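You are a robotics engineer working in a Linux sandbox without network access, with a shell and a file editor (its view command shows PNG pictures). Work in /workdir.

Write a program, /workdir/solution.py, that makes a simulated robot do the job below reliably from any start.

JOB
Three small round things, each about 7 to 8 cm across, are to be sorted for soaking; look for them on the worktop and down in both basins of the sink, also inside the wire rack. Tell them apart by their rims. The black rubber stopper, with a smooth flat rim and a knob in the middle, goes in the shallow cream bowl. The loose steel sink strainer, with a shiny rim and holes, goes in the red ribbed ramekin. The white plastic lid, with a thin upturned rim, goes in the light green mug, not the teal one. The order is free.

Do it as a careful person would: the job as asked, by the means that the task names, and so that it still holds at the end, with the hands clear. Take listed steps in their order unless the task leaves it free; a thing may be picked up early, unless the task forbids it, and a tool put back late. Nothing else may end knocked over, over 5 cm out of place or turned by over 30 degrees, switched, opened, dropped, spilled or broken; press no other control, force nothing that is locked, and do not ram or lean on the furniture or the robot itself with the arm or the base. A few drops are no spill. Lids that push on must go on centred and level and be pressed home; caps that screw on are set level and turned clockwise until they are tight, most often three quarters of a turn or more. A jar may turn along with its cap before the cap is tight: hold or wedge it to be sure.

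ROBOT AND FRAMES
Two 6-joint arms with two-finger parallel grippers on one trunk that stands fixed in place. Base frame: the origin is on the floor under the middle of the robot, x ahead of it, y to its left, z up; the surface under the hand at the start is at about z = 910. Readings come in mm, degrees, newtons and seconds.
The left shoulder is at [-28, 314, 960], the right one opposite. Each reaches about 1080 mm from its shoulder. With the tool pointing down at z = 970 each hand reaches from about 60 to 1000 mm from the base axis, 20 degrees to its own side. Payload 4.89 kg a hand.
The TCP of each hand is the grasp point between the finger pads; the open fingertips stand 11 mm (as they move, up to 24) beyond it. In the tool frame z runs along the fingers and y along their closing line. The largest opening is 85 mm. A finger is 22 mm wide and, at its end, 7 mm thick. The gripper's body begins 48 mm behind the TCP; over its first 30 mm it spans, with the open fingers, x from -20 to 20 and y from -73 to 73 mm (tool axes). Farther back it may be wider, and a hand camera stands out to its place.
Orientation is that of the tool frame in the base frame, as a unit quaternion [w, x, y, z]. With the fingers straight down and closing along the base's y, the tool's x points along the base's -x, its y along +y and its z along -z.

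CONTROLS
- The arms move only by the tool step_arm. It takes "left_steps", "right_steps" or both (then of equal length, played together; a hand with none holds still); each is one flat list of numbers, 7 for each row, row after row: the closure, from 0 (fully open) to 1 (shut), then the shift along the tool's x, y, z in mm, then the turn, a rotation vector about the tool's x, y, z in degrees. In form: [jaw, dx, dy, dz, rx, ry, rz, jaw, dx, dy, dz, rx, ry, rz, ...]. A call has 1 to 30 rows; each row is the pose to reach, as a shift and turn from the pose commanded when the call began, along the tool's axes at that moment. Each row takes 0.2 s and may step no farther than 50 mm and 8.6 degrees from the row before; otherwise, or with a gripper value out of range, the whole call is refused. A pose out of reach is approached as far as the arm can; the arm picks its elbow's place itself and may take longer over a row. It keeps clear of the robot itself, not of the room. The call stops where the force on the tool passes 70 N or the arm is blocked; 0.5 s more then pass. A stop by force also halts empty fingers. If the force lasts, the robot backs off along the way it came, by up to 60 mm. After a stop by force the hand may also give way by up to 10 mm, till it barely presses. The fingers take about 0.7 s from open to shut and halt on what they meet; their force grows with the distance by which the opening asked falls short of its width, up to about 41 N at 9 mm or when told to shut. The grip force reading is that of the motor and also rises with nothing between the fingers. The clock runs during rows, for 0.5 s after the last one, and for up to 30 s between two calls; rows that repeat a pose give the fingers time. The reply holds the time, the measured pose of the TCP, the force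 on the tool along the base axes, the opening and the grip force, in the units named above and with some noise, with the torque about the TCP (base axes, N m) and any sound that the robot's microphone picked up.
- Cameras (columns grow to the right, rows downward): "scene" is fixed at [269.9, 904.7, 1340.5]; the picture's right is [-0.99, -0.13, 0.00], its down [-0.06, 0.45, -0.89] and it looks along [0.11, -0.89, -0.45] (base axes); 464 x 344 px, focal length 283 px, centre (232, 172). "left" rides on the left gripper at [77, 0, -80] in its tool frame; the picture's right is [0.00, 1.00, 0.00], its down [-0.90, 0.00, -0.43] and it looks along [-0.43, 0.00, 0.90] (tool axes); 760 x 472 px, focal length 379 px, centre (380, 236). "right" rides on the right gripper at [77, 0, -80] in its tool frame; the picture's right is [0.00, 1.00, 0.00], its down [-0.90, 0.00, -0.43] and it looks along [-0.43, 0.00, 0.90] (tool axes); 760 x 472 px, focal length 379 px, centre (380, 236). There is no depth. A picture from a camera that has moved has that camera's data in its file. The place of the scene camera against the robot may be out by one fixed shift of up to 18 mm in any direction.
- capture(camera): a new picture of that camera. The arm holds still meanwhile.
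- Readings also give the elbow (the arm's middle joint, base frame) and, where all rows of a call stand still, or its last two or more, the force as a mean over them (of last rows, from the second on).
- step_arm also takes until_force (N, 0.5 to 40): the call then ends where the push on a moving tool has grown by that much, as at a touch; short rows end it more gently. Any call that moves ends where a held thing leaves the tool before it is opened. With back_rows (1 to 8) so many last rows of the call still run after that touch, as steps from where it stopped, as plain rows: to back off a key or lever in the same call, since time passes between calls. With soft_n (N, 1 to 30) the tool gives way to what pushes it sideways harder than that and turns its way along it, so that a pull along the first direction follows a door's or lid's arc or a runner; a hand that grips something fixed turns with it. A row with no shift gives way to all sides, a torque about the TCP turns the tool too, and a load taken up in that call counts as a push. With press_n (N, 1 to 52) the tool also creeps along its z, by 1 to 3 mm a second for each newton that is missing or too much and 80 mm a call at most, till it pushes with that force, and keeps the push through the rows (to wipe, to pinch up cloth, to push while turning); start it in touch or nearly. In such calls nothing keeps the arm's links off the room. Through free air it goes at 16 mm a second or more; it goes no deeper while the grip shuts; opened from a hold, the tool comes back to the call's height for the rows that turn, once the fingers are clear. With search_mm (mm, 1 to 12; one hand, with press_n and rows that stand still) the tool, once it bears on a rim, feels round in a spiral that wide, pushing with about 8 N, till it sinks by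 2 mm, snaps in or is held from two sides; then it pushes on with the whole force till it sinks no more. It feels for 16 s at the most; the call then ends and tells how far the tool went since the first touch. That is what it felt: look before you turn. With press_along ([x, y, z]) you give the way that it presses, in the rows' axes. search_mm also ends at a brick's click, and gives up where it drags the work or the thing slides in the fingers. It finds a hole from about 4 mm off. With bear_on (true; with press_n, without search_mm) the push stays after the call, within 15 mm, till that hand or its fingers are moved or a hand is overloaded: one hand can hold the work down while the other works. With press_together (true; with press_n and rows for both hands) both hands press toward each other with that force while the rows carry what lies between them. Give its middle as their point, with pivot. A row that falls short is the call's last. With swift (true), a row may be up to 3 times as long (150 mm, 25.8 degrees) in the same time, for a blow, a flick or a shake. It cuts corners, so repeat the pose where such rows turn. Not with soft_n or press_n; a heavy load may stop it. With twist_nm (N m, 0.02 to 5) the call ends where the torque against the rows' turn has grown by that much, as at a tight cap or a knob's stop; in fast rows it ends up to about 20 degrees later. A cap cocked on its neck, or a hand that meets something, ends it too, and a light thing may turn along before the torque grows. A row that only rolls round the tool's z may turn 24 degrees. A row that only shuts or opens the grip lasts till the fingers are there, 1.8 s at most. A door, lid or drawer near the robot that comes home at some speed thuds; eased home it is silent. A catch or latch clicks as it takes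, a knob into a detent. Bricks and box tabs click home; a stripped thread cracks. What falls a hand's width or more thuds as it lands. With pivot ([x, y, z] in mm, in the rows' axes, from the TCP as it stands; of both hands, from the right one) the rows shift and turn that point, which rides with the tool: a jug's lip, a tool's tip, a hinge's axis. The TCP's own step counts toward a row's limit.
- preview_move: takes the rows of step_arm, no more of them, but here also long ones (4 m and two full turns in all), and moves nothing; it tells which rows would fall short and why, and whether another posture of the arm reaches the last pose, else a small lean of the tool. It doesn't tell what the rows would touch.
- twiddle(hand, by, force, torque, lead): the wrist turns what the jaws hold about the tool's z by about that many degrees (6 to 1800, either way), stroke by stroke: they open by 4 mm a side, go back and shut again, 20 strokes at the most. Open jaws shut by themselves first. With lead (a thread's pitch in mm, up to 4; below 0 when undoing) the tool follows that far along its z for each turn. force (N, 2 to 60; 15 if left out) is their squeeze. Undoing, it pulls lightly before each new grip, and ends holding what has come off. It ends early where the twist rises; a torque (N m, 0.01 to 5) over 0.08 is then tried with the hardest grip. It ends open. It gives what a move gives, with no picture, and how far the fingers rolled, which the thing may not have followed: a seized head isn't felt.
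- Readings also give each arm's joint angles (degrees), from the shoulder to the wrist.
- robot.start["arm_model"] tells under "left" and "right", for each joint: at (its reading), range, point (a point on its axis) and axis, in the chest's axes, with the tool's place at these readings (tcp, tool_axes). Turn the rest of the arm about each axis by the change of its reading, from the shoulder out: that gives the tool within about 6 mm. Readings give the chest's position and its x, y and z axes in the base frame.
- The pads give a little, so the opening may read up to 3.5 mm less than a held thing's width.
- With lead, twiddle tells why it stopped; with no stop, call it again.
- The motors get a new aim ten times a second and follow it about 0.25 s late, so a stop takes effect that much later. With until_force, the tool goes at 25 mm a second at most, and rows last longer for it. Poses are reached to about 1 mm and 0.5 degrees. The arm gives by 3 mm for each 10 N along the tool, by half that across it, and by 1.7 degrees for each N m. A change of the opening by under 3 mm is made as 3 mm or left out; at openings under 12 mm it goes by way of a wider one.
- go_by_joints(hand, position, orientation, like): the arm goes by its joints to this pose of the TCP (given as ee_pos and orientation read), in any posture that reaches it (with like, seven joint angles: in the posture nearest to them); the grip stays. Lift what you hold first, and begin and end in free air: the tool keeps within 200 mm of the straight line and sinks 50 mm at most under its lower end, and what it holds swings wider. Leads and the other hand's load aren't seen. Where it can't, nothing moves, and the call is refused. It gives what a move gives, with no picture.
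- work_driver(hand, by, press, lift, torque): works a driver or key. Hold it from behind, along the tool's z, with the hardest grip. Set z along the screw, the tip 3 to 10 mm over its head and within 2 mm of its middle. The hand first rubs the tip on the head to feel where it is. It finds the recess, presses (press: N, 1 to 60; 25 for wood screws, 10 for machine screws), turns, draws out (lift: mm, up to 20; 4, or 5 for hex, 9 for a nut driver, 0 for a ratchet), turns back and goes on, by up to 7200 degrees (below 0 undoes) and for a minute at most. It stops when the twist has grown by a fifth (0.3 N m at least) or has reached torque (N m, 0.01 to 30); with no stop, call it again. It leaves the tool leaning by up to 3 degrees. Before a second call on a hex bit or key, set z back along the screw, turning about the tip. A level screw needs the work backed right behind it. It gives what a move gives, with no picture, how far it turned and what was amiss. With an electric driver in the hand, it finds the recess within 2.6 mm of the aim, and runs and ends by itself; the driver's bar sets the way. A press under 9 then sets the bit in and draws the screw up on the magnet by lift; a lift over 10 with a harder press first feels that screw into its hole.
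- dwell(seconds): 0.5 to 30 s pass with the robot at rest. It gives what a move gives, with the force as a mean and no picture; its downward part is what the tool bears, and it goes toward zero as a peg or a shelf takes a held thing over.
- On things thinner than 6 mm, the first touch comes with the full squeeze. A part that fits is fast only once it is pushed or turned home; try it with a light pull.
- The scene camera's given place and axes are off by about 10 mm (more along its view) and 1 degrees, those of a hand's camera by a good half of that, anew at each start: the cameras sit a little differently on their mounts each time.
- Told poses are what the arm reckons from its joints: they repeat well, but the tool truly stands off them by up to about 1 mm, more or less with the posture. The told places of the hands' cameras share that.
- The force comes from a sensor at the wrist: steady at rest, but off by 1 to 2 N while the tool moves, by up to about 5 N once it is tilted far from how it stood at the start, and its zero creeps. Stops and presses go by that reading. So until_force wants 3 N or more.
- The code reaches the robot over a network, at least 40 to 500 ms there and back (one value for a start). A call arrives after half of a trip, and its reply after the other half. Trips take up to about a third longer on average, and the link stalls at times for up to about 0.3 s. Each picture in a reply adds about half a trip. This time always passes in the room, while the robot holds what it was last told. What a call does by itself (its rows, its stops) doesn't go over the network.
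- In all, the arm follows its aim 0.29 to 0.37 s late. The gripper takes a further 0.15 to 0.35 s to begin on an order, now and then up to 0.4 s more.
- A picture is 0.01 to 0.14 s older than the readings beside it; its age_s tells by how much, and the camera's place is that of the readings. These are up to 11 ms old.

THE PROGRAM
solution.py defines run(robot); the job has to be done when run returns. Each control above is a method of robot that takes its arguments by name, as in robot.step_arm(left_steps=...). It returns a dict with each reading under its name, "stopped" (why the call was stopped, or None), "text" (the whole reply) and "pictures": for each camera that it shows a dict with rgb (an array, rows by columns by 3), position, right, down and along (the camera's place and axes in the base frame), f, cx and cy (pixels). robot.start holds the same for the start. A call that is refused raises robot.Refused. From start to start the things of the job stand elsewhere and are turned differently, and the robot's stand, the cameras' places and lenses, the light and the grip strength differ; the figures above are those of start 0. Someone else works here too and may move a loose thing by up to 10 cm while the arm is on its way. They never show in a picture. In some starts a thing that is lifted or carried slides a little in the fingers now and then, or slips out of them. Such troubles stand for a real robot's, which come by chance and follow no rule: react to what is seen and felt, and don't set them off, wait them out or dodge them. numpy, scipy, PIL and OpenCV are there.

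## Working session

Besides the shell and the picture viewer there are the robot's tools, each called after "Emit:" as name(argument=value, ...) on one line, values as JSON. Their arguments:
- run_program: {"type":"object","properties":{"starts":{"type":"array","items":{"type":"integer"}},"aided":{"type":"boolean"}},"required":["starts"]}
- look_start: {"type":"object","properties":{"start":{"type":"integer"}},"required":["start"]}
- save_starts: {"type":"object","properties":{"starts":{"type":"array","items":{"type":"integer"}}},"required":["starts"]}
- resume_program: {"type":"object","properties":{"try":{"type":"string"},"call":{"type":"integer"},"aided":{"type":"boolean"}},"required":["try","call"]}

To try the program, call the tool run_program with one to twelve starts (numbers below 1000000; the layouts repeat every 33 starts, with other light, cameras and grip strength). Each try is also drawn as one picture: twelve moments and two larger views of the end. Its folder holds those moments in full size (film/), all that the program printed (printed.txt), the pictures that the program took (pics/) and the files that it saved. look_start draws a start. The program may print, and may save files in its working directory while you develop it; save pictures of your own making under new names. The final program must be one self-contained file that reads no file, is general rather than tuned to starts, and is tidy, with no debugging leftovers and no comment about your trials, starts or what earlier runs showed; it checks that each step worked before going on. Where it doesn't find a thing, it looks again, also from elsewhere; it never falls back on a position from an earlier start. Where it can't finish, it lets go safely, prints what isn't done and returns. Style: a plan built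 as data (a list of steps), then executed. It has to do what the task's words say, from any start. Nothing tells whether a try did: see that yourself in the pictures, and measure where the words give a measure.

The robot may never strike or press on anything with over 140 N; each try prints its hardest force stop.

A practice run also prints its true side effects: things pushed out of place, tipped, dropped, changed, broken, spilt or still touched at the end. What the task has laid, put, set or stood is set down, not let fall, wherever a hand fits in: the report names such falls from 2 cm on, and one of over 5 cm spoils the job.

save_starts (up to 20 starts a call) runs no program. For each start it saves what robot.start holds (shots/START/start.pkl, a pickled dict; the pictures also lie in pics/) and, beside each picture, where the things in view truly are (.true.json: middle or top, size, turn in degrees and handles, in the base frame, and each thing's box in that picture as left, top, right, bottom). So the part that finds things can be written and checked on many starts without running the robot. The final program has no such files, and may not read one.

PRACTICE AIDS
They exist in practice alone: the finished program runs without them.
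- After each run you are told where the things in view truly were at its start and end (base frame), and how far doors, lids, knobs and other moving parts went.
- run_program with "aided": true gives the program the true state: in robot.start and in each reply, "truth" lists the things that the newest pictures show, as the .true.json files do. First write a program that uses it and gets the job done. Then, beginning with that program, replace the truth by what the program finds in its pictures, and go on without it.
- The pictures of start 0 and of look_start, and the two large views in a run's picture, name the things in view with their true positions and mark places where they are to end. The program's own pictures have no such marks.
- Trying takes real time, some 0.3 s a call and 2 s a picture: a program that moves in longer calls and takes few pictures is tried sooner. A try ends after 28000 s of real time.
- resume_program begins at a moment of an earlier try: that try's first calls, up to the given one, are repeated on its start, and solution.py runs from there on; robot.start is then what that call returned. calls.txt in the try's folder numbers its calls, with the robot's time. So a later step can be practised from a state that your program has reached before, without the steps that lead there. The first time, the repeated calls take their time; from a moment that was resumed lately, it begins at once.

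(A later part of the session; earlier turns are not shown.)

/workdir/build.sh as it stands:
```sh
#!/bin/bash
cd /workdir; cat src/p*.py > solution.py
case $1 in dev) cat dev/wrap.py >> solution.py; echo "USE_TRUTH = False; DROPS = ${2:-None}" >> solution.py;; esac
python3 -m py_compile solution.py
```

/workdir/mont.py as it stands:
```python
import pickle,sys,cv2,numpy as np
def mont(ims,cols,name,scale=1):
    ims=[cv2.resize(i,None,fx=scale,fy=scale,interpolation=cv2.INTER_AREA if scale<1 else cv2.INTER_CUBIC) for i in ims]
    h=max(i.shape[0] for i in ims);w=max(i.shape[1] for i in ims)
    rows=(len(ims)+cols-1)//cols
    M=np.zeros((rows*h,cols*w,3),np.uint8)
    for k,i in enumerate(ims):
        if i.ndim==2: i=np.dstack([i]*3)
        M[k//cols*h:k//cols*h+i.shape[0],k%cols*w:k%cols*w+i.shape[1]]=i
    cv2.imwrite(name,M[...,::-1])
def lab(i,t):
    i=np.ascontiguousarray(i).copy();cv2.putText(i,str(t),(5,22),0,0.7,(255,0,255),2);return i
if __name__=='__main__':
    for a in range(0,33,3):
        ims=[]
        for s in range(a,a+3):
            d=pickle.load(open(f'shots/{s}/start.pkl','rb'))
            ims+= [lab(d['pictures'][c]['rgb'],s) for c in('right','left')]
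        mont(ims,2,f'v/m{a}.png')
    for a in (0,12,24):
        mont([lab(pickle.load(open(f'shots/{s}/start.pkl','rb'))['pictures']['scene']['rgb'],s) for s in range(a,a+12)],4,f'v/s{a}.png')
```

```bash
cd /workdir && cat src/p4_grip.py src/p5_body.py; cat dev/wrap.py
```

```text
# ---------------------------------------------------------------- choosing how to reach

@dataclass
class Reach:
    """A tool pose at a thing or a dish, and the straight way out from it."""
    cost: float
    tcp: np.ndarray
    axes: np.ndarray
    way_out: np.ndarray


def orientations(side_lean, step=15):
    angles = np.array(list(itertools.product(range(0, 360, step), range(-45, 46, 5),
                                             range(-side_lean, side_lean + 1, 5))), float)
    return tool_axes(angles)


def lean_of(axes):
    return np.degrees(np.arccos(np.clip(-axes[..., 2, 2], -1, 1)))


def tips_drop(axes, gap):
    """How far the fingertips' lowest corner lies below their middle."""
    return 11 * abs(axes[..., 2, 0]) + (gap / 2 + 7.5) * abs(axes[..., 2, 1])


def grip_tcp(thing, foot, axes):
    """The TCP that has the pads on the thing, with the fingertips just clear of what is below."""
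    rise = thing.grip_z - thing.tips_z - tips_drop(axes, thing.opening)
    slope = axes[..., 2, 0]
    across = np.sign(slope) * (np.clip(rise / np.maximum(abs(slope), 1e-6), -11, 11) - 11) / 2
    if thing.off_centre:
        across = np.where(slope > 0.01, -1, 1) * thing.off_centre
    along = finger_reach(thing.width) + (rise - across * slope) / axes[..., 2, 2]
    return foot + thing.grip_z * UP - across[..., None] * axes[..., 0] - along[..., None] * axes[..., 2]


def release_tcp(hold, seat, axes, narrow):
    """The TCP that has the held thing on its seat, or the fingertips just over a narrow mouth."""
    thing, upright = hold.thing, axes @ hold.axes[:, 2]
    tcp = seat + thing.height / 2 * (UP - upright) - axes @ hold.foot
    if narrow:
        tips = finger_reach(thing.width) * -axes[..., 2, 2] + tips_drop(axes, thing.width)
        tcp[..., 2] = seat[2] + tips + 2
    return tcp


def reach_costs(arm, room, tcp, axes, way_out, gap, hold=None):
    """A cost for each pose with its way out: upright and roomy is best; inf if it can't be."""
    shares = np.array([0, 0.15, 0.3, 0.5, 0.75, 1])
    way = tcp[:, None] + shares[:, None] * way_out[:, None]
    postures, allowed = arm.solve(way, np.repeat(axes[:, None], len(shares), 1))
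    costs = np.full(len(tcp), np.inf)
    usable = np.flatnonzero(allowed.all(1) & (np.ptp(postures[..., 5], axis=1) < 1))
    usable = usable[arm.clearance(postures[usable, 0], room, gap) > -3]
    for part in np.array_split(usable, len(usable) // 100 + 1) if len(usable) else []:
        free = arm.clearance(postures[part].reshape(-1, 6), room, gap).reshape(len(part), -1)
        outer = arm.clearance(postures[part, -1], room, gap, hold)
        least, pose = free.min(1), np.degrees(postures[part, 0])
        cost = (lean_of(axes[part]) + 5 * np.maximum(12 - least, 0) + np.maximum(25 - outer, 0)
                + 0.04 * abs(pose[:, 5]) + 0.5 * np.maximum(25 - (pose[:, 2] - pose[:, 1]), 0))
        costs[part] = np.where((least > -3) & (outer > 3), cost, np.inf)
    return costs


def grip_options(arm, room, thing, foot, axes):
    tcp = grip_tcp(thing, foot, axes)
    way_out = -axes[..., 2] * (90 if foot[2] > WORKTOP - 20 else 140)
    costs = reach_costs(arm, room, tcp, axes, way_out, thing.opening)
    for missed_tcp, missed_axes in arm.misses:
        costs += 40 * (norm(tcp - missed_tcp) < 15) * (np.sum(axes * missed_axes, (1, 2)) > 2.75)
    return costs, tcp, way_out


def release_costs(arm, room, thing, seat, narrow, axes):
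    """For each way to grip, the cost of the best release at the seat that it allows."""
    tcp = grip_tcp(thing, seat, axes)
    costs = reach_costs(arm, room, tcp + 2 * narrow * UP, axes, 90 * UP + 0 * tcp, thing.opening)
    usable = np.isfinite(costs)
    if not usable.any():
        return costs
    off_level = np.degrees(np.arccos(np.clip(axes[:, 2] @ axes[usable, 2].T, -1, 1)))
    return np.where(off_level <= thing.slack, costs[usable] + 0.8 * off_level, np.inf).min(1)


def plan_grip(arm, room, thing, foot, seat, narrow, keep=None):
    """The best grip that also lets the thing be put on the seat; keep is a favoured one."""
    axes = orientations(thing.side_lean)
    costs, tcp, way_out = grip_options(arm, room, thing, foot, axes)
    if np.isfinite(costs).any():
        costs = costs + release_costs(arm, room, thing, seat, narrow, axes)
    favour = 0 if keep is None else 8 * np.all(abs(axes - keep) < 1e-6, (1, 2))
    best = np.argmin(costs - favour)
    return Reach(costs[best], tcp[best], axes[best], way_out[best])


def plan_release(arm, room, seat, narrow):
    """The best pose in which to let go of the held thing."""
    hold = arm.hold
    axes = np.concatenate([orientations(hold.thing.side_lean), arm.axes[None]])
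    off_level = np.degrees(np.arccos(np.clip(axes[:, 2] @ hold.axes[:, 2], -1, 1)))
    axes, off_level = (values[off_level <= hold.thing.slack] for values in (axes, off_level))
    tcp = release_tcp(hold, seat, axes, narrow)
    way_out = (55 if narrow else 90) * UP
    costs = reach_costs(arm, room, tcp, axes, way_out + 0 * tcp, hold.thing.opening, hold)
    spin = np.degrees(abs(arm.solve(tcp, axes)[0][:, 5] - arm.posture[5]))
    costs = costs + 1.5 * off_level + 0.08 * spin
    best = np.argmin(costs)
    if costs[best] == np.inf:
        raise NoWay(f"the {arm.name} hand cannot put the {hold.thing.name} there")
    return Reach(costs[best], tcp[best], axes[best], way_out)


def least_lift(arm, room, way_out):
    """As little of the way out as brings a load from the worktop into free air."""
    lifts = np.linspace(0.4, 1, 4)[:, None] * way_out
    postures = arm.solve(arm.tcp + lifts, np.array([arm.axes] * len(lifts)))[0]
    free = arm.clearance(postures, room, arm.gap, arm.hold) > room.margin
    return lifts[np.argmax(free)] if free.any() and arm.tcp[2] > WORKTOP else way_out


def carry_risk(room, feet):
    """How bad these places are for a held thing: high up, near an edge, over a dish or against one."""
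    local, height = room.to_sink(feet), feet[..., 2] - WORKTOP
    inset, over_basin = worktop_inset(local), (local[..., 0] > 0) & (local[..., 1] > 30)
    risk, tight = ramp(inset, 65, 20) * np.where(over_basin, 0.3, 1), False
    for item, foot in room.places.items():
        out = norm((feet - foot)[..., :2]) - item.radius
        risk = np.maximum(risk, 0.6 * ramp(out, 45, 0))
        if isinstance(item, Dish):
            tight |= (out < item.handle + 42 + MARGIN) & (height < item.height + MARGIN) & (inset > 0)
    fall = np.where((inset > 0) & (height > MARGIN), height, np.maximum(height, 90))
    return (risk + 0.2) * fall / 90 + 2 * tight


def carry_vias(arm, goal, room):
    """Postures on the way to the goal that keep a held thing low over bare worktop where they can."""
    _, tcp, axes = arm.chain(np.array([arm.posture, goal]))
    start, end = tcp + axes @ arm.hold.foot

    def within_reach(feet):
        share = norm(feet - start) / (norm(feet - start) + norm(feet - end) + 1e-6)
        between = arm.posture + share[:, None] * (goal - arm.posture)
        axes = arm.chain(between)[2]
        postures, usable = arm.solve(feet - axes @ arm.hold.foot, axes)
        usable &= abs(postures - between)[:, 5] < np.pi / 2
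        usable &= arm.clearance(postures, room, arm.gap, arm.hold) > room.margin
        return feet[usable], postures[usable]

    stops = np.vstack([start, end, within_reach(room.to_base(CARRY_SPOTS))[0]])
    legs = np.linspace(stops[:, None] + 0 * stops, stops + 0 * stops[:, None], 24)
    costs = carry_risk(room, legs).mean(0) * norm(legs[-1] - legs[0]) + 12
    following, way = csgraph.dijkstra(costs, indices=1, return_predecessors=True)[1], [0]
    while way[-1] != 1:
        way.append(following[way[-1]])
    way = stops[way]
    feet = [np.linspace(a, b, int(norm(b - a) / 160) + 1, endpoint=False) for a, b in zip(way, way[1:])]
    feet = np.vstack(feet)[1:]
    feet = feet[feet[:, 2] > WORKTOP]
    return within_reach(feet)[1] if len(feet) else []


def plan_route(arm, goal, room):
    """Postures that lead to the goal; with a load, by the safer way round if that is free."""
    if arm.hold:
        stops = [arm.posture, *carry_vias(arm, goal, room), goal]
        with contextlib.suppress(NoWay):
            return [via for a, b in zip(stops, stops[1:]) for via in find_route(arm, a, b, room)]
    return find_route(arm, arm.posture, goal, room)


def look_postures(arm, room, target, distance, slant, spin):
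    """Postures that show the target above the fingers, best first.

    The view should run along slant (sink frame, per mm of descent), the hand be spun by spin.
    """
    angles = itertools.product(range(0, 360, 15), range(-40, 41, 8), range(-24, 25, 8))
    axes = np.repeat(tool_axes(list(angles)), 3, 0)
    farther = np.tile([0, 0.2, 0.45], len(axes) // 3)
    ray = axes @ [-0.27, 0, 0.963]
    eye = target - ray * (distance * (1 + farther))[:, None]
    postures, allowed = arm.solve(eye - axes @ [77, 0, -80], axes)
    wanted = room.axes @ [slant[0], slant[1], -1]
    costs = np.degrees(np.arccos(np.clip(ray @ wanted / norm(wanted), -1, 1)))
    costs += 40 * farther + 0.15 * lean_of(axes)
    if spin is None:
        costs += 0.04 * np.degrees(abs(postures[:, 5] - arm.posture[5]) + abs(postures[:, 5]))
    else:
        costs += 0.4 * abs(np.degrees(postures[:, 5]) - spin)
    shares = np.linspace(0, 0.75, 12)[:, None]
    sight = room.furniture_distance(eye[:, None] + shares * (target - eye)[:, None])
    allowed &= np.all(sight > 40 * shares[:, 0], 1)
    order = [i for i in np.argsort(costs) if allowed[i]]
    for first in range(0, len(order), 100):
        some = postures[order[first:first + 100]]
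        yield from some[arm.clearance(some, room, arm.gap, arm.hold) > room.margin + 10]


# ---------------------------------------------------------------- moving and looking

class Body:
    """Moves the arms, works the fingers and takes pictures."""
    ROW_MM, ROW_DEGREES, CALL_ROWS = 35.0, 5.5, 28

    def __init__(self, robot):
        self.robot = robot
        self.arms = {name: Arm(name, robot.start) for name in ("right", "left")}
        self.room = Room(list(self.arms.values()))

    def play(self, arm, poses, **options):
        """Go through tool poses, one a row; tell why the arm was stopped, if it was."""
        for first in range(0, len(poses), self.CALL_ROWS):
            part, rows = poses[first:first + self.CALL_ROWS], []
            for tcp, axes in part + part[-1:] * 2:
                turn = Rotation.from_matrix(arm.axes.T @ axes).as_rotvec(degrees=True)
                rows += [arm.closure, *((tcp - arm.tcp) @ arm.axes), *turn]
            reply = self.robot.step_arm(**{arm.name + "_steps": list(map(float, rows))}, **options)
            arm.read(reply)
            dropped = "left the tool" in str(reply["stopped"])
            if arm.hold and (dropped or arm.gap < arm.hold.thing.squeeze + 3):
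                thing, foot = arm.hold.thing, arm.tcp + arm.axes @ arm.hold.foot
                arm.hold = None
                raise Lost(thing, foot, "slipped out of the fingers")
            if dropped:
                raise Trouble(f"what slipped has only now left the {arm.name} hand")
            if reply["stopped"]:
                return reply["stopped"]
        return None

    def go_straight(self, arm, tcp, axes=None, row_mm=ROW_MM, **options):
        turn = np.zeros(3) if axes is None else Rotation.from_matrix(arm.axes.T @ axes).as_rotvec()
        count = int(max(norm(tcp - arm.tcp) / row_mm, np.degrees(norm(turn)) / self.ROW_DEGREES)) + 1
        poses = [(arm.tcp + t * (tcp - arm.tcp), arm.axes @ Rotation.from_rotvec(t * turn).as_matrix())
                 for t in np.arange(1, count + 1) / count]
        return self.play(arm, poses, **options)

    def feel_towards(self, arm, tcp, axes=None, force=5.0):
        """Go slowly to a place or to the first touch; True if it touched."""
        return bool(self.go_straight(arm, tcp, axes, 5.0, until_force=force))

    def go_round(self, arm, goal):
        """Go to a posture by a free way."""
        start = arm.posture
        poses = [arm.chain(start)[1:]]
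        for via in plan_route(arm, goal, self.room):
            _, tcp, axes = arm.chain(np.linspace(start, via, 40))
            turns = Rotation.from_matrix(np.swapaxes(axes[:-1], 1, 2) @ axes[1:]).magnitude()
            rows = 39 * max(norm(np.diff(tcp, axis=0)).max() / self.ROW_MM,
                            np.degrees(turns.max()) / self.ROW_DEGREES)
            poses += zip(*arm.chain(np.linspace(start, via, int(np.ceil(rows)) + 1)[1:])[1:])
            start = via
        stopped = self.play(arm, poses)
        if stopped:
            reached = int(np.argmin([norm(tcp - arm.tcp) for tcp, _ in poses]))
            self.go_straight(arm, *poses[max(reached - 2, 0)])
            raise Hopeless(f"the {arm.name} arm met something: {stopped}")
        if norm(arm.tcp - poses[-1][0]) > 10:
            raise NoWay(f"the {arm.name} arm fell short")

    def go_to(self, arm, tcp, axes):
        self.go_round(arm, arm.solve(tcp, axes)[0])

    def set_gap(self, arm, gap):
        arm.closure = float(np.clip(1 - gap / 85, 0, 1))
        arm.read(self.robot.step_arm(**{arm.name + "_steps": [arm.closure, 0, 0, 0, 0, 0, 0] * 3}))

    def park(self, arm):
        """Fold an arm up at its own side, high over everything."""
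        rests = np.radians([[arm.side * bearing, -28, 55, 90, 0, 0] for bearing in range(50, -21, -10)])
        rest = rests[np.argmax(arm.clearance(rests, self.room, arm.gap) > self.room.margin + 10)]
        if norm((arm.posture - rest) * Arm.TRAVEL) > 30:
            self.go_round(arm, rest)

    def make_way_for(self, arm):
        for other in self.arms.values():
            if other is not arm:
                self.park(other)

    def look(self, arm):
        return View(self.robot.capture(camera=arm.name)["pictures"][arm.name], arm)

    def look_at(self, arm, target, distance, slant=(0, 0), spin=None):
        """A view of a place, as nearly in the way asked for as the arm can get."""
        postures = look_postures(arm, self.room, target, distance, slant, spin)
        for posture in itertools.islice(postures, 0, 12, 3):
            try:
                self.go_round(arm, posture)
            except NoWay:
                continue
            return self.look(arm)
        raise NoWay(f"the {arm.name} camera cannot get a view of that place")




# ================================================================ practice wrapper
import pickle as _pickle, time as _time
_run = run
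_NAMES = {"upturned sink stopper": "sink stopper", "sink stopper": "sink stopper", "sink strainer": "sink strainer", "plastic lid": "plastic lid", "cream bowl": "cream bowl", "red ramekin": "ramekin", "light green mug": "green mug"}
_T, _LOG, _S, _V = {}, [], {}, {}
import builtins as _b


def print(*a):
    with open("trace.txt", "a") as f:
        _b.print(*a, file=f)
    t = str(a[0])
    if t[0] not in " [" and " is in the " not in t and "dropped" not in t:
        _b.print(t[:110])


def _foot(item):
    t = _T.get(_NAMES[item.name])
    if t is None:
        return None
    p = np.array(list(t["centre"][:2]) + [t["foot_top_z"][0]], float)
    if item is MUG:
        a = np.radians(t["yaw"]); p[:2] -= 18.5 * np.array([np.cos(a), np.sin(a)])
    return p


class _Robot:
    def __init__(s, r):
        s.r, s.start, s.Refused, s.n, s.last = r, r.start, r.Refused, 0, r.start
        for t in r.start.get("truth") or []:
            _T[t["name"]] = t

    def __getattr__(s, name):
        def call(**k):
            r = getattr(s.r, name)(**k); s.n += 1; s.last = {**s.last, **r}
            for t in r.get("truth") or []:
                _T[t["name"]] = t
            if r.get("stopped") and "as much as was asked" not in r["stopped"]:
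                print("   call", s.n, "STOPPED", r["stopped"], r["left_finger_gap"], r["right_finger_gap"])
            return r
        return call


def run(robot):
    global detect, inside_contrast
    np.set_printoptions(precision=1, suppress=True, linewidth=200)
    rb = _Robot(robot)
    look = Body.look

    def logged(self, arm):
        import inspect
        v = look(self, arm); _S["b"] = self
        st = [f for f in inspect.stack(0)[1:7]]
        _LOG.append(dict(pic=rb.last["pictures"][arm.name], hand=arm.name, tcp=arm.tcp, axes=arm.axes, gap=arm.gap, call=rb.n,
                         hold=arm.hold and (arm.hold.thing.name, arm.hold.foot, arm.hold.axes), truth=rb.last.get("truth"),
                         stack=[f.function for f in st], places={i.name: p for i, p in self.room.places.items()}))
        v.index = len(_LOG) - 1
        if arm.hold and rb.last.get("truth"):
            t = _T[_NAMES[arm.hold.thing.name]]; h = arm.hold
            mid = arm.tcp + arm.axes @ (h.foot + h.axes[:, 2] * h.thing.height / 2)
            print("      in hand off", (np.array(t["centre"]) - mid) @ arm.axes, "tilt", t.get("tilt"), "model", round(float(np.degrees(np.arccos(min(1, arm.axes[2] @ h.axes[:, 2])))), 1))
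        return v
    Body.look = logged
    real = detect

    def det(item, view, room, near=None, within=0):
        if USE_TRUTH:
            p = _foot(item)
            if p is None:
                return 0, None
            p[2] = room.zone_floor(p)
            return 1, p
        sc, p = real(item, view, room, near, within)
        if near is not None or sc >= SIGNS[item].least:
            t = _foot(item)
            print(f"      pic {view.index} {'upturned ' * (item is UPTURNED_STOPPER)}{item.name} {sc:.2f}", p, "" if t is None or p is None else f"err {p - t} at {room.to_sink(t).round()} tilt {_T[_NAMES[item.name]].get('tilt')}")
        return sc, p
    detect = det
    inside = inside_contrast

    def ins(thing, dish, view, room):
        t = _foot(thing) is not None and _foot(dish) is not None and norm((_foot(thing) - _foot(dish))[:2]) < dish.radius - 10
        r = inside(thing, dish, view, room)
        print("      inside", thing.name, round(float(r), 2), "truth", t)
        if _T:
            _V[thing.name] = (bool(t), round(float(r), 1), _T.get(_NAMES[thing.name], {}).get("tilt"))
        return r
    inside_contrast = ins
    for name in ("calibrate", "place_sink", "survey", "map_room", "search", "look_for", "choose_leg", "draw_out", "take", "let_go", "put_in", "put_down", "lies_in", "feel_towards", "set_gap", "clear_hands"):
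        def wrap(name=name, f=getattr(Sorter, name)):
            def g(self, *a, **k):
                t, r = _time.process_time(), "raised"
                try:
                    r = f(self, *a, **k)
                    return r
                finally:
                    arm = a[0] if a and isinstance(a[0], Arm) else None
                    x = ""
                    if arm: x = f"{arm.name} tcp {arm.tcp} lean {lean_of(arm.axes):.0f} gap {arm.gap} F {rb.last[arm.name + '_wrist_force']}"
                    if name == "feel_towards": x += f" aim {a[1]}"
                    if name == "calibrate": x = self.arms[k["hand"]].mount
                    if name == "place_sink": x = self.room.sink * [1, 1, 57.3]
                    if name == "choose_leg" and r != "raised": r = (r[0].name, r[1])
                    print(f"[{rb.n} t{rb.last['time']:.0f} cpu{_time.process_time() - t:.0f}] {name}", [i.name for i in a if isinstance(i, (Thing, Dish))], x, "" if r is None else f"-> {r}")
            return g
        setattr(Sorter, name, wrap())
    if DROPS:
        global ATTEMPTS
        ATTEMPTS = 16
        play, left, rng = Body.play, dict(zip((LID, STOPPER, STRAINER), DROPS)), np.random.default_rng()

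        def dropping(self, arm, poses, **o):
            k = rng.geometric(1 / 22) - 1
            if not (arm.hold and not o and left.get(arm.hold.thing) and k < len(poses)):
                return play(self, arm, poses, **o)
            h, self.CALL_ROWS = arm.hold, 20
            left[h.thing] -= 1
            if k > 12:
                play(self, arm, poses[:k - 8]); poses, k = poses[k - 8:], 8
            part, rows = (poses + poses[-1:] * 6)[:k + 6], []
            for n, (tcp, axes) in enumerate(part):
                rows += [arm.closure if n < k else max(0, 1 - (h.thing.width + 12) / 85), *((tcp - arm.tcp) @ arm.axes), *Rotation.from_matrix(arm.axes.T @ axes).as_rotvec(degrees=True)]
            arm.read(self.robot.step_arm(**{arm.name + "_steps": list(map(float, rows))}))
            del self.CALL_ROWS
            arm.hold, arm.closure = None, rows[-7]
            print("  DROP", h.thing.name, self.room.to_sink(part[k + 2][0] + part[k + 2][1] @ h.foot).round())
            raise Lost(h.thing, arm.tcp + arm.axes @ h.foot, "dropped")
        Body.play = dropping
    try:
        _run(rb)
    finally:
        _b.print(list(_V.values()))
        b = _S.get("b") or Body(robot)
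        for e in _LOG:
            e["pic"] = dict(e["pic"], rgb=cv2.imencode(".png", e["pic"]["rgb"])[1])
        _pickle.dump(dict(log=_LOG, mount={h: a.mount for h, a in b.arms.items()}, sink=b.room.sink, rack=None if b.room.rack_load is None else b.room.rack_load.astype(np.float16),
                          start={k: v for k, v in robot.start.items() if k != "pictures"}), open("log.pkl", "wb"))
```

```bash
cd /workdir && ls runs/048_start9023 runs/047_start9023; cat runs/048_start9023/trace.txt | head -120; cat runs/048_start9023/printed.txt
```

```text
runs/047_start9023:
calls.txt
film
film.png
log.pkl
pics
printed.txt
solution.py
trace.txt

runs/048_start9023:
calls.txt
film
film.png
log.pkl
pics
printed.txt
solution.py
trace.txt
      pic 0 sink stopper 0.74 [549.8  66.6 910. ] err [-0.2  0.6  0. ] at [ -71. -148.  910.] tilt 0
[2 t241 cpu2] look_for ['sink stopper']  -> True
[2 t241 cpu0] choose_leg ['sink stopper', 'cream bowl']  -> ('right', None)
[5 t254 cpu0] set_gap [] right tcp [ 305.5 -506.2 1318. ] lean 0 gap 59.6 F [0.3, 0.2, -0.3] 
      pic 1 sink stopper 1.33 [550.6  66.4 910. ] err [0.6 0.4 0. ] at [ -71. -148.  910.] tilt 0
      pic 1 upturned sink stopper 0.00 None 
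[9 t270 cpu0] feel_towards [] right tcp [551.1  66.7 944. ] lean 0 gap 59.6 F [0.5, -0.2, 0.6] aim [550.6  66.4 944.2] -> False
[10 t273 cpu0] set_gap [] right tcp [551.1  66.9 945.6] lean 0 gap 26.0 F [0.3, 0.1, 3.1] 
[11 t276 cpu1] take ['sink stopper'] right tcp [550.7  66.3 979.8] lean 0 gap 26.0 F [0.6, 0.2, -0.8] 
      in hand off [ 0.7  0.4 -0.2] tilt 0 model 0.4
      pic 2 cream bowl 0.84 [ 800.6 -271.1  910. ] err [ 0.6 -0.1  0. ] at [ 178. -486.  910.] tilt 0
[15 t290 cpu0] feel_towards [] right tcp [ 801.2 -270.4  952.6] lean 0 gap 26.0 F [0.8, 0.2, 1.1] aim [ 801.4 -271.   939.6] -> True
[16 t292 cpu0] set_gap [] right tcp [ 801.2 -270.4  952.7] lean 0 gap 60.4 F [0.3, -0.3, 0.2] 
[17 t295 cpu0] let_go [] right tcp [ 801.3 -270.6 1043.4] lean 0 gap 60.4 F [0.6, 0.0, -0.4] -> True
[17 t295 cpu1] put_in ['cream bowl'] right tcp [ 801.3 -270.6 1043.4] lean 0 gap 60.4 F [0.6, 0.0, -0.4] 
      pic 3 cream bowl 1.32 [ 800. -271.  910.] err [-0.  0.  0.] at [ 178. -486.  910.] tilt 0
      inside sink stopper 1.74 truth True
[19 t299 cpu1] lies_in ['sink stopper', 'cream bowl']  -> True
the sink stopper is in the cream bowl
[(True, 1.7, 0)]
```

```bash
cd /workdir && sed -n 50,90p runs/044_start9023/calls.txt | cut -c1-200; echo ------; head -30 runs/046_start9023/trace.txt | cut -c1-200; echo; head -70 runs/046_start9023/calls.txt | tail -20 | cut -c1-200; cat runs/044_start9023/printed.txt
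```

```text
50 186.4 s capture
51 194.1 s step_arm
52 196.3 s step_arm
53 203.9 s step_arm
54 207.0 s step_arm
55 207.2 s capture
56 214.7 s step_arm
57 216.3 s step_arm
58 219.2 s step_arm
59 223.0 s step_arm
60 227.2 s step_arm
61 231.9 s step_arm
62 232.1 s capture
63 235.0 s step_arm
64 235.3 s capture
65 242.3 s step_arm
66 248.9 s step_arm
67 249.2 s capture
68 252.9 s step_arm
69 253.2 s capture
70 256.5 s step_arm
71 256.8 s capture
72 263.7 s step_arm
73 270.5 s step_arm
74 270.8 s capture
75 273.7 s step_arm
76 274.0 s capture
77 278.7 s step_arm
78 279.0 s capture
79 283.5 s step_arm
80 290.6 s step_arm
81 292.4 s step_arm
82 292.7 s capture
83 300.2 s step_arm
84 302.6 s step_arm
85 302.9 s capture
86 306.6 s step_arm
87 306.9 s capture
88 313.7 s step_arm
89 320.3 s step_arm
90 320.6 s capture
------
      pic 0 sink stopper 0.53 [770.5 551.4 638. ] err [-0.5  2.4 19. ] at [152. 334. 619.] tilt 143
      pic 0 upturned sink stopper 0.37 [769.6 543.6 638. ] err [-1.4 -5.4 19. ] at [152. 334. 619.] tilt 143
[2 t231 cpu1] look_for ['sink stopper']  -> True
[3 t236 cpu0] set_gap [] left tcp [712.1 389.5 919.8] lean 16 gap 0.0 F [1.1, -0.7, -0.2] 
[6 t252 cpu0] feel_towards [] left tcp [784.9 527.2 690.9] lean 45 gap 0.0 F [-0.5, -0.3, 0.2] aim [769.2 553.8 660.3] -> True
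[8 t260 cpu0] draw_out ['sink stopper']  -> raised
the sink stopper had to be drawn away from the wall
[12 t269 cpu2] look_for ['sink stopper']  -> False
      pic 3 cream bowl 1.34 [ 799.9 -270.9  910. ] err [-0.1  0.1  0. ] at [ 178. -486.  910.] tilt 0
      inside sink stopper 0.49 truth False
      pic 4 cream bowl 1.34 [ 800.1 -271.   910. ] err [0.1 0.  0. ] at [ 178. -486.  910.] tilt 0
      inside sink stopper 0.5 truth False
      pic 5 cream bowl 1.39 [ 800. -271.  910.] err [-0.  0.  0.] at [ 178. -486.  910.] tilt 0
      inside sink stopper 0.49 truth False
[19 t291 cpu1] lies_in ['sink stopper', 'cream bowl']  -> False
[24 t310 cpu2] look_for ['sink stopper']  -> False
[26 t316 cpu1] look_for ['sink stopper']  -> False
      pic 9 sink stopper 0.53 [768.1 550.6 638. ] err [-0.9  1.6 19. ] at [150. 334. 619.] tilt 142
      pic 9 upturned sink stopper 0.43 [768.5 546.  638. ] err [-0.5 -3.  19. ] at [150. 334. 619.] tilt 142
[28 t320 cpu1] look_for ['sink stopper']  -> True
[28 t320 cpu4] search ['sink stopper']  
[29 t323 cpu0] set_gap [] left tcp [764.6 432.  910. ] lean 16 gap 0.0 F [0.1, -0.6, -0.5] 
[31 t332 cpu0] feel_towards [] left tcp [782.3 527.2 689.8] lean 45 gap 0.0 F [-0.6, -0.6, 0.1] aim [766.7 552.9 660.3] -> True
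[33 t340 cpu0] draw_out ['sink stopper']  -> raised
the sink stopper had to be drawn away from the wall
[37 t349 cpu2] look_for ['sink stopper']  -> False
      pic 12 cream bowl 1.36 [ 800.1 -271.1  910. ] err [ 0.1 -0.1  0. ] at [ 178. -486.  910.] tilt 0
      inside sink stopper 0.51 truth False
      pic 13 cream bowl 1.32 [ 800.  -270.8  910. ] err [-0.   0.2  0. ] at [ 178. -486.  910.] tilt 0
      inside sink stopper 0.5 truth False

51 194.1 s step_arm
52 196.3 s step_arm
53 203.9 s step_arm
54 207.0 s step_arm
55 207.2 s capture
56 214.7 s step_arm
57 216.3 s step_arm
58 219.2 s step_arm
59 223.0 s step_arm
60 227.2 s step_arm
61 231.3 s step_arm
62 231.6 s capture
63 235.9 s step_arm
64 242.9 s step_arm
65 246.1 s step_arm
66 252.4 s step_arm
67 255.8 s step_arm
68 259.6 s step_arm
69 263.8 s step_arm
70 264.1 s capture
the sink stopper slipped out of the fingers
the sink stopper is not where it was
the sink stopper is not where it was
the sink stopper is not where it was
the sink stopper is not where it was
the sink stopper is not where it was
the sink stopper is not where it was
the fingers missed the sink stopper
the sink stopper is not where it was
the left camera cannot get a view of that place
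the sink stopper is nowhere to be seen
the upturned sink stopper cannot be reached where it seems to be
the upturned sink stopper cannot be reached where it seems to be
the upturned sink stopper cannot be reached where it seems to be
the upturned sink stopper cannot be reached where it seems to be
the upturned sink stopper cannot be reached where it seems to be
the upturned sink stopper cannot be reached where it seems to be
the upturned sink stopper cannot be reached where it seems to be
the upturned sink stopper cannot be reached where it seems to be
the upturned sink stopper cannot be reached where it seems to be
the upturned sink stopper cannot be reached where it seems to be
the upturned sink stopper would not go in
the left camera cannot get a view of that place
sort: the sink stopper is nowhere to be seen
the plastic lid is in the light green mug
the sink stopper is NOT in the cream bowl
the sink strainer is in the red ramekin
```

```bash
cd /workdir && grep -n "DROP" -A14 runs/029_start4130/trace.txt | cut -c1-220 | head -80; sed -n 60,75p runs/029_start4130/calls.txt | cut -c1-200
```

```text
44:  DROP plastic lid [ -32. -615.  978.]
45-[38 t144 cpu1] take ['plastic lid'] right tcp [ 490.4 -400.4 1020.5] lean 0 gap 74.2 F [-0.4, -0.2, -0.2] -> raised
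46-the plastic lid dropped
47-      pic 15 plastic lid 0.83 [ 488.9 -403.2  910. ] err [0.9 0.8 0. ] at [ -34. -618.  910.] tilt 0
48-[40 t147 cpu1] look_for ['plastic lid']  -> True
49-[40 t147 cpu0] choose_leg ['plastic lid', 'light green mug']  -> ('right', None)
50-[41 t150 cpu0] set_gap [] right tcp [ 542.8 -414.1 1192.1] lean 16 gap 79.9 F [0.6, 0.3, -0.3] 
51-      pic 16 plastic lid 1.33 [ 489.2 -402.9  910. ] err [1.2 1.1 0. ] at [ -34. -618.  910.] tilt 0
52-[44 t158 cpu0] feel_towards [] right tcp [ 489.1 -402.8  930.4] lean 0 gap 79.9 F [-0.1, 0.4, -0.2] aim [ 489.2 -402.9  930.1] -> False
53-[45 t160 cpu0] set_gap [] right tcp [ 489.1 -402.8  930.4] lean 0 gap 61.6 F [0.0, 0.1, 0.1] 
54-[46 t163 cpu1] take ['plastic lid'] right tcp [ 488.6 -402.6 1019.6] lean 0 gap 61.6 F [-0.3, 0.0, 0.1] 
55-      in hand off [ 0.3 -0.8 -1. ] tilt 0 model 0.2
56-      pic 17 light green mug 1.12 [ 723.6 -730.7  910. ] err [1.1 1.2 0. ] at [ 200. -947.  910.] tilt 0
57-      in hand off [ 1.  -0.5 -0.4] tilt 0 model 0.2
58-      pic 18 light green mug 1.09 [ 723.7 -730.5  910. ] err [1.3 1.4 0. ] at [ 200. -947.  910.] tilt 0
--
74:  DROP sink stopper [103.  61. 924.]
75-[66 t220 cpu0] put_down [] left tcp [541.4 244.4 990.6] lean 5 gap 42.1 F [0.2, 0.1, -0.2] -> raised
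76-the sink stopper dropped
77-[70 t226 cpu1] look_for ['sink stopper']  -> False
78-      pic 23 cream bowl 1.43 [ 739.2 -349.7  910. ] err [0.2 1.3 0. ] at [ 217. -566.  910.] tilt 0
79-      inside sink stopper 0.59 truth False
80-      pic 24 cream bowl 1.41 [ 739.3 -349.7  910. ] err [0.3 1.3 0. ] at [ 217. -566.  910.] tilt 0
81-      inside sink stopper 0.59 truth False
82-      pic 25 cream bowl 1.46 [ 739.  -349.9  910. ] err [-0.   1.1  0. ] at [ 217. -566.  910.] tilt 0
83-      inside sink stopper 0.58 truth False
84-[77 t244 cpu1] lies_in ['sink stopper', 'cream bowl']  -> False
85-[82 t259 cpu1] look_for ['sink stopper']  -> False
86-[84 t264 cpu0] look_for ['sink stopper']  -> False
87-[92 t282 cpu4] look_for ['sink stopper']  -> False
88-[94 t288 cpu0] look_for ['sink stopper']  -> False
--
203:  DROP sink strainer [ 234. -292.  857.]
204-[384 t1318 cpu1] put_down [] left tcp [695.3 -98.  959.1] lean 15 gap 24.5 F [0.6, -0.3, 0.4] -> raised
205-the sink strainer dropped
206-      pic 133 sink strainer 0.53 [801.3 -62.1 655. ] err [ 0.3 -0.1  0. ] at [ 280. -277.  655.] tilt 0
207-[389 t1338 cpu1] look_for ['sink strainer']  -> True
208-[389 t1338 cpu9] choose_leg ['sink strainer', 'red ramekin']  -> ('left', array([ 519.5, -295.5,  910. ]))
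209-[392 t1358 cpu0] set_gap [] left tcp [ 305.   503.6 1317.7] lean 0 gap 24.5 F [0.2, 0.0, 0.0] 
210-      pic 134 sink strainer 1.06 [802.4 -61.8 655. ] err [1.4 0.2 0. ] at [ 280. -277.  655.] tilt 0
211-[397 t1379 cpu0] feel_towards [] left tcp [802.2 -61.1 690. ] lean 0 gap 24.5 F [-0.2, -0.7, -0.1] aim [802.4 -61.8 690. ] -> False
212-[398 t1380 cpu0] set_gap [] left tcp [802.3 -61.1 690. ] lean 0 gap 11.9 F [-0.2, -0.8, -0.4] 
213-[399 t1384 cpu3] take ['sink strainer'] left tcp [801.9 -61.3 830.3] lean 0 gap 11.9 F [0.5, 0.2, -1.2] 
214-[401 t1394 cpu0] feel_towards [] left tcp [ 520.4 -294.7  944.3] lean 0 gap 11.9 F [0.2, -0.3, 0.8] aim [ 519.8 -294.9  931. ] -> True
215-[402 t1395 cpu0] set_gap [] left tcp [ 520.4 -294.7  944.3] lean 0 gap 23.0 F [0.3, 0.1, 0.1] 
216-[403 t1398 cpu0] let_go [] left tcp [ 519.9 -294.7 1034.9] lean 0 gap 23.0 F [0.0, -0.6, -0.5] -> True
217-[403 t1398 cpu0] put_down [] left tcp [ 519.9 -294.7 1034.9] lean 0 gap 23.0 F [0.0, -0.6, -0.5] 
60 201.4 s step_arm
61 201.5 s capture
62 208.7 s step_arm
63 210.0 s step_arm
64 212.8 s step_arm
65 216.3 s step_arm
66 219.5 s step_arm
67 222.7 s step_arm
68 222.8 s capture
69 225.9 s step_arm
70 226.0 s capture
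71 232.9 s step_arm
72 238.8 s step_arm
73 238.9 s capture
74 241.4 s step_arm
75 241.5 s capture
```

```bash
cd /workdir && python3 mkres.py 029_start4130 && tail -15 solution.py | cut -c1-150
```

```text
import base64, zlib
_D = _pickle.loads(zlib.decompress(base64.b64decode(b'eNrsvddyXdeWppmJAghvSMIRhiToRe8tSIDeG9Ab0ILeG1FERXdH1E1FdUWcu1I/Qz9AX/d13/ZTdETm0VGKEj0Q6J7DjznX
def _preload(self):
    self.room.set_sink(_D["sink"]); self.room.rack_load = _D["rack"].astype(np.float32); self.room.margin = MARGIN
    for h, a in self.arms.items(): a.mount, a.white = _D["mount"][h], _D["white"][h]
    for i in (BOWL, MUG, RAMEKIN): self.room.places[i] = _D["places"][i.name]
    self.last_seen[STOPPER.name] = self.arms["left"].tcp
Sorter.preload = _preload
ATTEMPTS = 6
is_bare = lambda spot, views: True
PLAN[:] = [("preload", {}), ("sort", {"thing": STOPPER, "dish": BOWL})]
_run2 = run
def run(robot):
    for k, v in _D["start"].items(): robot.start.setdefault(k, v)
    _run2(robot)
```

Emit:
resume_program(try="029_start4130", call=68, aided=true)

```text
start 4130: the program ran to its end; ended at 391 s after 54 calls; force stops 0; side effects: none; picture: runs/049_start4130/film.png
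truly, at the start (base frame, mm): sink stopper middle [801.0, 409.0, 650.0], turned 60.0 degrees; cream bowl middle [739.0, -351.0, 932.0], turned -57.0 degrees; sink strainer middle [787.0, -77.0, 671.0], turned -90.0 degrees; ramekin middle [581.0, -691.0, 933.0], turned -63.0 degrees; plastic lid middle [490.0, -401.0, 915.0], turned -72.0 degrees; green mug middle [718.0, -714.0, 955.0], turned 104.0 degrees
truly, at the end (base frame, mm): sink stopper middle [739.0, -350.0, 929.0], turned -7.0 degrees; cream bowl middle [739.0, -351.0, 932.0], turned -57.0 degrees; sink strainer middle [787.0, -77.0, 671.0], turned -90.0 degrees; ramekin middle [581.0, -691.0, 933.0], turned -63.0 degrees; green mug middle [718.0, -714.0, 955.0], turned 104.0 degrees; juice glass middle [950.0, -560.0, 956.0], turned -90.0 degrees; disposer button middle [1026.0, -159.0, 918.0], slid to -0.0 (shut 0.0, open 5.0); marbled vase middle [1086.0, -124.0, 1037.0], turned -50.0 degrees; chrysanthemum bouquet middle [1110.0, -128.0, 1149.0], turned -90.0 degrees; tumbler middle [1120.0, -600.0, 956.0], turned -90.0 degrees
truly, parts that move: dishwasher program dial turns from 0 (shut) to 240 (open) degrees: 0 at the start, 0 to 0 on the way, 0 at the end; disposer button slides from 0 (shut) to 5 (open) mm: -0 at the start, -0 to -0 on the way, -0 at the end; tap lever turns from 0 (shut) to 30 (open) degrees: -0 at the start, -0 to -0 on the way, -0 at the end; temperature collar turns from 0 (shut) to 90 (open) degrees: -0 at the start, -0 to -0 on the way, -0 at the end; tap spout turns from 0 (shut) to 60 (open) degrees: 0 at the start, 0 to 0 on the way, 0 at the end; left sink cupboard door turns from 0 (shut) to 108 (open) degrees: 0 at the start, 0 to 0 on the way, 0 at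 the end; grinding plate turns from 0 (shut) to 360 (open) degrees: 0 at the start, 0 to 0 on the way, 0 at the end; right sink cupboard door turns from 0 (shut) to 108 (open) degrees: 0 at the start, 0 to 0 on the way, 0 at the end
the sink stopper had to be drawn away from the wall
the sink stopper had to be drawn away from the wall
[(True, 1.2, 180)]
```

```bash
cd /workdir && cut -c1-220 runs/049_start4130/trace.txt; cat pv.py
```

```text
      pic 0 upturned sink stopper 0.46 [642.2 265.8 638. ] err [ 0.2  1.8 19. ] at [122.  49. 619.] tilt 150
[2 t226 cpu1] look_for ['sink stopper']  -> True
      pic 1 upturned sink stopper 0.39 [643.5 266.5 638. ] err [ 1.5  2.5 19. ] at [122.  49. 619.] tilt 150
[4 t230 cpu0] look_for ['sink stopper']  -> True
[5 t232 cpu0] set_gap [] left tcp [668.7 311.9 749.7] lean 16 gap 85.3 F [0.3, -0.5, 0.4] 
[8 t248 cpu0] feel_towards [] left tcp [647.2 269.6 674.5] lean 27 gap 85.3 F [-0.4, -0.6, 0.8] aim [646.7 269.1 675.2] -> False
[9 t252 cpu0] set_gap [] left tcp [646.1 271.6 682.5] lean 27 gap 30.2 F [-6.8, 2.8, 19.0] 
[10 t253 cpu0] feel_towards [] left tcp [647.2 277.  684.9] lean 27 gap 28.1 F [-0.4, 0.4, 4.0] aim [647.4 320.  690.5] -> True
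[11 t255 cpu0] set_gap [] left tcp [647.5 276.7 683.2] lean 28 gap 85.3 F [-0.1, -0.6, 0.6] 
[12 t259 cpu1] draw_out ['sink stopper']  -> raised
the sink stopper had to be drawn away from the wall
      pic 2 upturned sink stopper 0.48 [648.4 267.5 638. ] err [-0.6  1.5 18. ] at [129.  51. 620.] tilt 152
[14 t262 cpu1] look_for ['sink stopper']  -> True
      pic 3 upturned sink stopper 0.40 [650.  267.5 638. ] err [ 1.   1.5 18. ] at [129.  51. 620.] tilt 152
[16 t270 cpu1] look_for ['sink stopper']  -> True
[17 t273 cpu0] set_gap [] left tcp [675.7 314.4 750. ] lean 16 gap 85.3 F [0.0, -0.4, 0.4] 
[20 t289 cpu0] feel_towards [] left tcp [653.  270.5 675.4] lean 27 gap 85.3 F [0.2, -0.5, 0.6] aim [653.1 270.1 675.2] -> False
[21 t292 cpu0] set_gap [] left tcp [652.9 271.7 682.5] lean 27 gap 32.4 F [-4.1, 0.9, 19.8] 
[22 t295 cpu0] feel_towards [] left tcp [653.7 317.6 685.7] lean 27 gap 27.7 F [1.7, -2.1, 6.9] aim [652.7 319.1 690.5] -> False
[23 t298 cpu0] set_gap [] left tcp [653.5 317.4 686. ] lean 27 gap 85.3 F [0.1, -0.4, 0.0] 
[24 t302 cpu2] draw_out ['sink stopper']  -> raised
the sink stopper had to be drawn away from the wall
      pic 4 upturned sink stopper 0.45 [662.4 296.  638. ] err [0.4 1.  0. ] at [142.  80. 638.] tilt 180
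[26 t305 cpu1] look_for ['sink stopper']  -> True
[26 t305 cpu1] choose_leg ['sink stopper', 'cream bowl']  -> ('left', array([ 519.5, -295.5,  910. ]))
[27 t309 cpu0] set_gap [] left tcp [663.8 262.  920. ] lean 16 gap 85.3 F [0.7, 0.3, 0.2] 
      pic 5 sink stopper 0.44 [666.1 313.8 638. ] err [ 4.1 18.8  0. ] at [142.  80. 638.] tilt 180
      pic 5 upturned sink stopper 1.01 [662.8 295.8 638. ] err [0.8 0.8 0. ] at [142.  80. 638.] tilt 180
[31 t321 cpu0] feel_towards [] left tcp [654.3 280.4 668.2] lean 30 gap 85.3 F [-0.2, -0.5, 0.7] aim [653.7 280.2 667.7] -> False
[32 t324 cpu0] set_gap [] left tcp [655.5 282.2 672.5] lean 30 gap 54.7 F [1.0, 2.2, 9.3] 
[33 t327 cpu1] take ['sink stopper'] left tcp [689.7 341.3 789. ] lean 30 gap 54.7 F [-0.3, -1.5, -1.0] 
[36 t341 cpu0] feel_towards [] left tcp [ 506.6 -303.3  944.7] lean 30 gap 54.7 F [0.3, -1.1, 1.4] aim [ 506.1 -303.2  930.5] -> True
[37 t343 cpu0] set_gap [] left tcp [ 506.6 -303.3  944.7] lean 30 gap 85.3 F [0.3, -1.1, 0.5] 
[38 t345 cpu0] let_go [] left tcp [ 506.3 -303.2 1034.4] lean 30 gap 85.3 F [-0.1, -0.9, 0.9] -> True
[38 t345 cpu1] put_down [] left tcp [ 506.3 -303.2 1034.4] lean 30 gap 85.3 F [-0.1, -0.9, 0.9] 
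[38 t345 cpu0] choose_leg ['sink stopper', 'cream bowl']  -> ('right', None)
[41 t358 cpu0] set_gap [] right tcp [ 306.9 -501.9 1318.6] lean 0 gap 85.3 F [-0.3, -0.4, 0.2] 
      pic 6 sink stopper 0.47 [ 519.1 -296.5  910. ] err [1.1 0.5 0. ] at [  -4. -512.  910.] tilt 180
      pic 6 upturned sink stopper 1.07 [ 518.3 -296.1  910. ] err [0.3 0.9 0. ] at [  -4. -512.  910.] tilt 180
[44 t369 cpu0] feel_towards [] right tcp [ 538.  -296.3  937.2] lean 0 gap 85.3 F [-0.1, -0.3, 0.7] aim [ 538.3 -296.1  936.6] -> False
[45 t371 cpu0] set_gap [] right tcp [ 538.2 -296.2  940.4] lean 0 gap 54.7 F [-4.5, -1.1, 9.9] 
[46 t373 cpu1] take ['sink stopper'] right tcp [ 538.  -296.2  973.4] lean 0 gap 54.7 F [-0.5, -0.1, -0.5] 
      in hand off [-0.3 -0.5  0.3] tilt 179 model 0.6
      pic 7 cream bowl 0.67 [ 739.6 -349.9  910. ] err [0.6 1.1 0. ] at [ 217. -566.  910.] tilt 0
[50 t384 cpu0] feel_towards [] right tcp [ 758.6 -349.3  947.3] lean 0 gap 54.7 F [-0.2, -0.2, 1.7] aim [ 759.5 -350.   934.3] -> True
[51 t386 cpu0] set_gap [] right tcp [ 759.5 -349.2  947.5] lean 0 gap 85.3 F [-0.4, -0.1, 0.1] 
[52 t388 cpu0] let_go [] right tcp [ 759.2 -350.  1038. ] lean 0 gap 85.3 F [-0.3, -0.8, -0.1] -> True
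[52 t388 cpu1] put_in ['cream bowl'] right tcp [ 759.2 -350.  1038. ] lean 0 gap 85.3 F [-0.3, -0.8, -0.1] 
      pic 8 cream bowl 1.34 [ 739.2 -349.5  910. ] err [0.2 1.5 0. ] at [ 217. -566.  910.] tilt 0
      inside sink stopper 1.25 truth True
[54 t391 cpu0] lies_in ['sink stopper', 'cream bowl']  -> True
the sink stopper is in the cream bowl
import sys,glob,cv2,numpy as np
from PIL import Image
from mont import *
P=sorted(glob.glob(f'runs/{sys.argv[1]}/pics/*.png'))[3:]
P=[P[i] for i in eval('np.r_['+sys.argv[2]+']') if i<len(P)];n=len(P);cols=5 if n>16 else 4 if n>6 else 3 if n>4 else 2
mont([lab(np.array(Image.open(p).convert('RGB')),p.split('/')[-1][:-4]) for p in P],cols,'v/a.png',min(1,1750/760/cols))
```

View /workdir/runs/049_start4130/film.png

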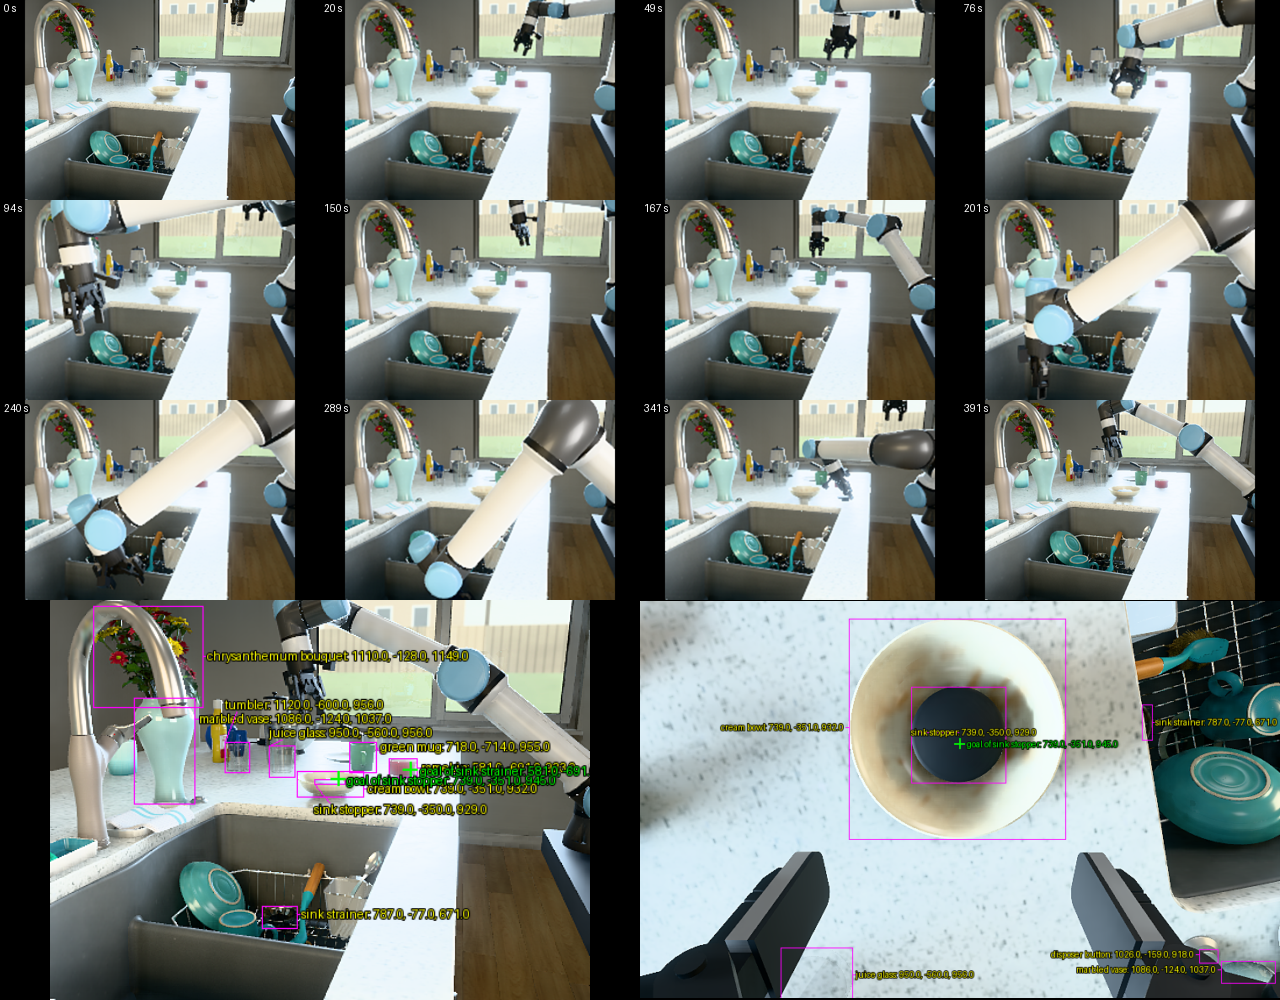

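```bash
cd /workdir && python3 mkres.py 9023
```

```text
(no output)
```

Emit:
resume_program(try="046_start9023", call=62, aided=true)

```text
start 9023: the program ran to its end; ended at 294 s after 18 calls; force stops 0; side effects: none; picture: runs/050_start9023/film.png
truly, at the start (base frame, mm): sink stopper middle [829.0, 388.0, 650.0], turned 31.0 degrees; cream bowl middle [800.0, -271.0, 932.0], turned -90.0 degrees; sink strainer middle [887.0, -77.0, 671.0], turned -90.0 degrees; ramekin middle [552.0, -517.0, 933.0], turned -178.0 degrees; plastic lid middle [557.0, -234.0, 915.0], turned 105.0 degrees; green mug middle [994.0, -398.0, 955.0], turned -25.0 degrees
truly, at the end (base frame, mm): sink stopper middle [801.0, -272.0, 929.0], turned -102.0 degrees; cream bowl middle [800.0, -271.0, 932.0], turned -90.0 degrees; sink strainer middle [887.0, -77.0, 671.0], turned -90.0 degrees; ramekin middle [552.0, -517.0, 933.0], turned -178.0 degrees; plastic lid middle [976.0, -390.0, 922.0], turned 83.0 degrees; green mug middle [993.0, -398.0, 955.0], turned -25.0 degrees; juice glass middle [1050.0, -560.0, 956.0], turned -90.0 degrees; marbled vase middle [1186.0, -124.0, 1037.0], turned -50.0 degrees; serving spoon middle [711.0, -105.0, 742.0], turned -128.0 degrees; chrysanthemum bouquet middle [1210.0, -128.0, 1149.0], turned -90.0 degrees
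truly, parts that move: tap spout turns from 0 (shut) to 60 (open) degrees: 0 at the start, 0 to 0 on the way, 0 at the end
[(True, 1.8, 0)]
```

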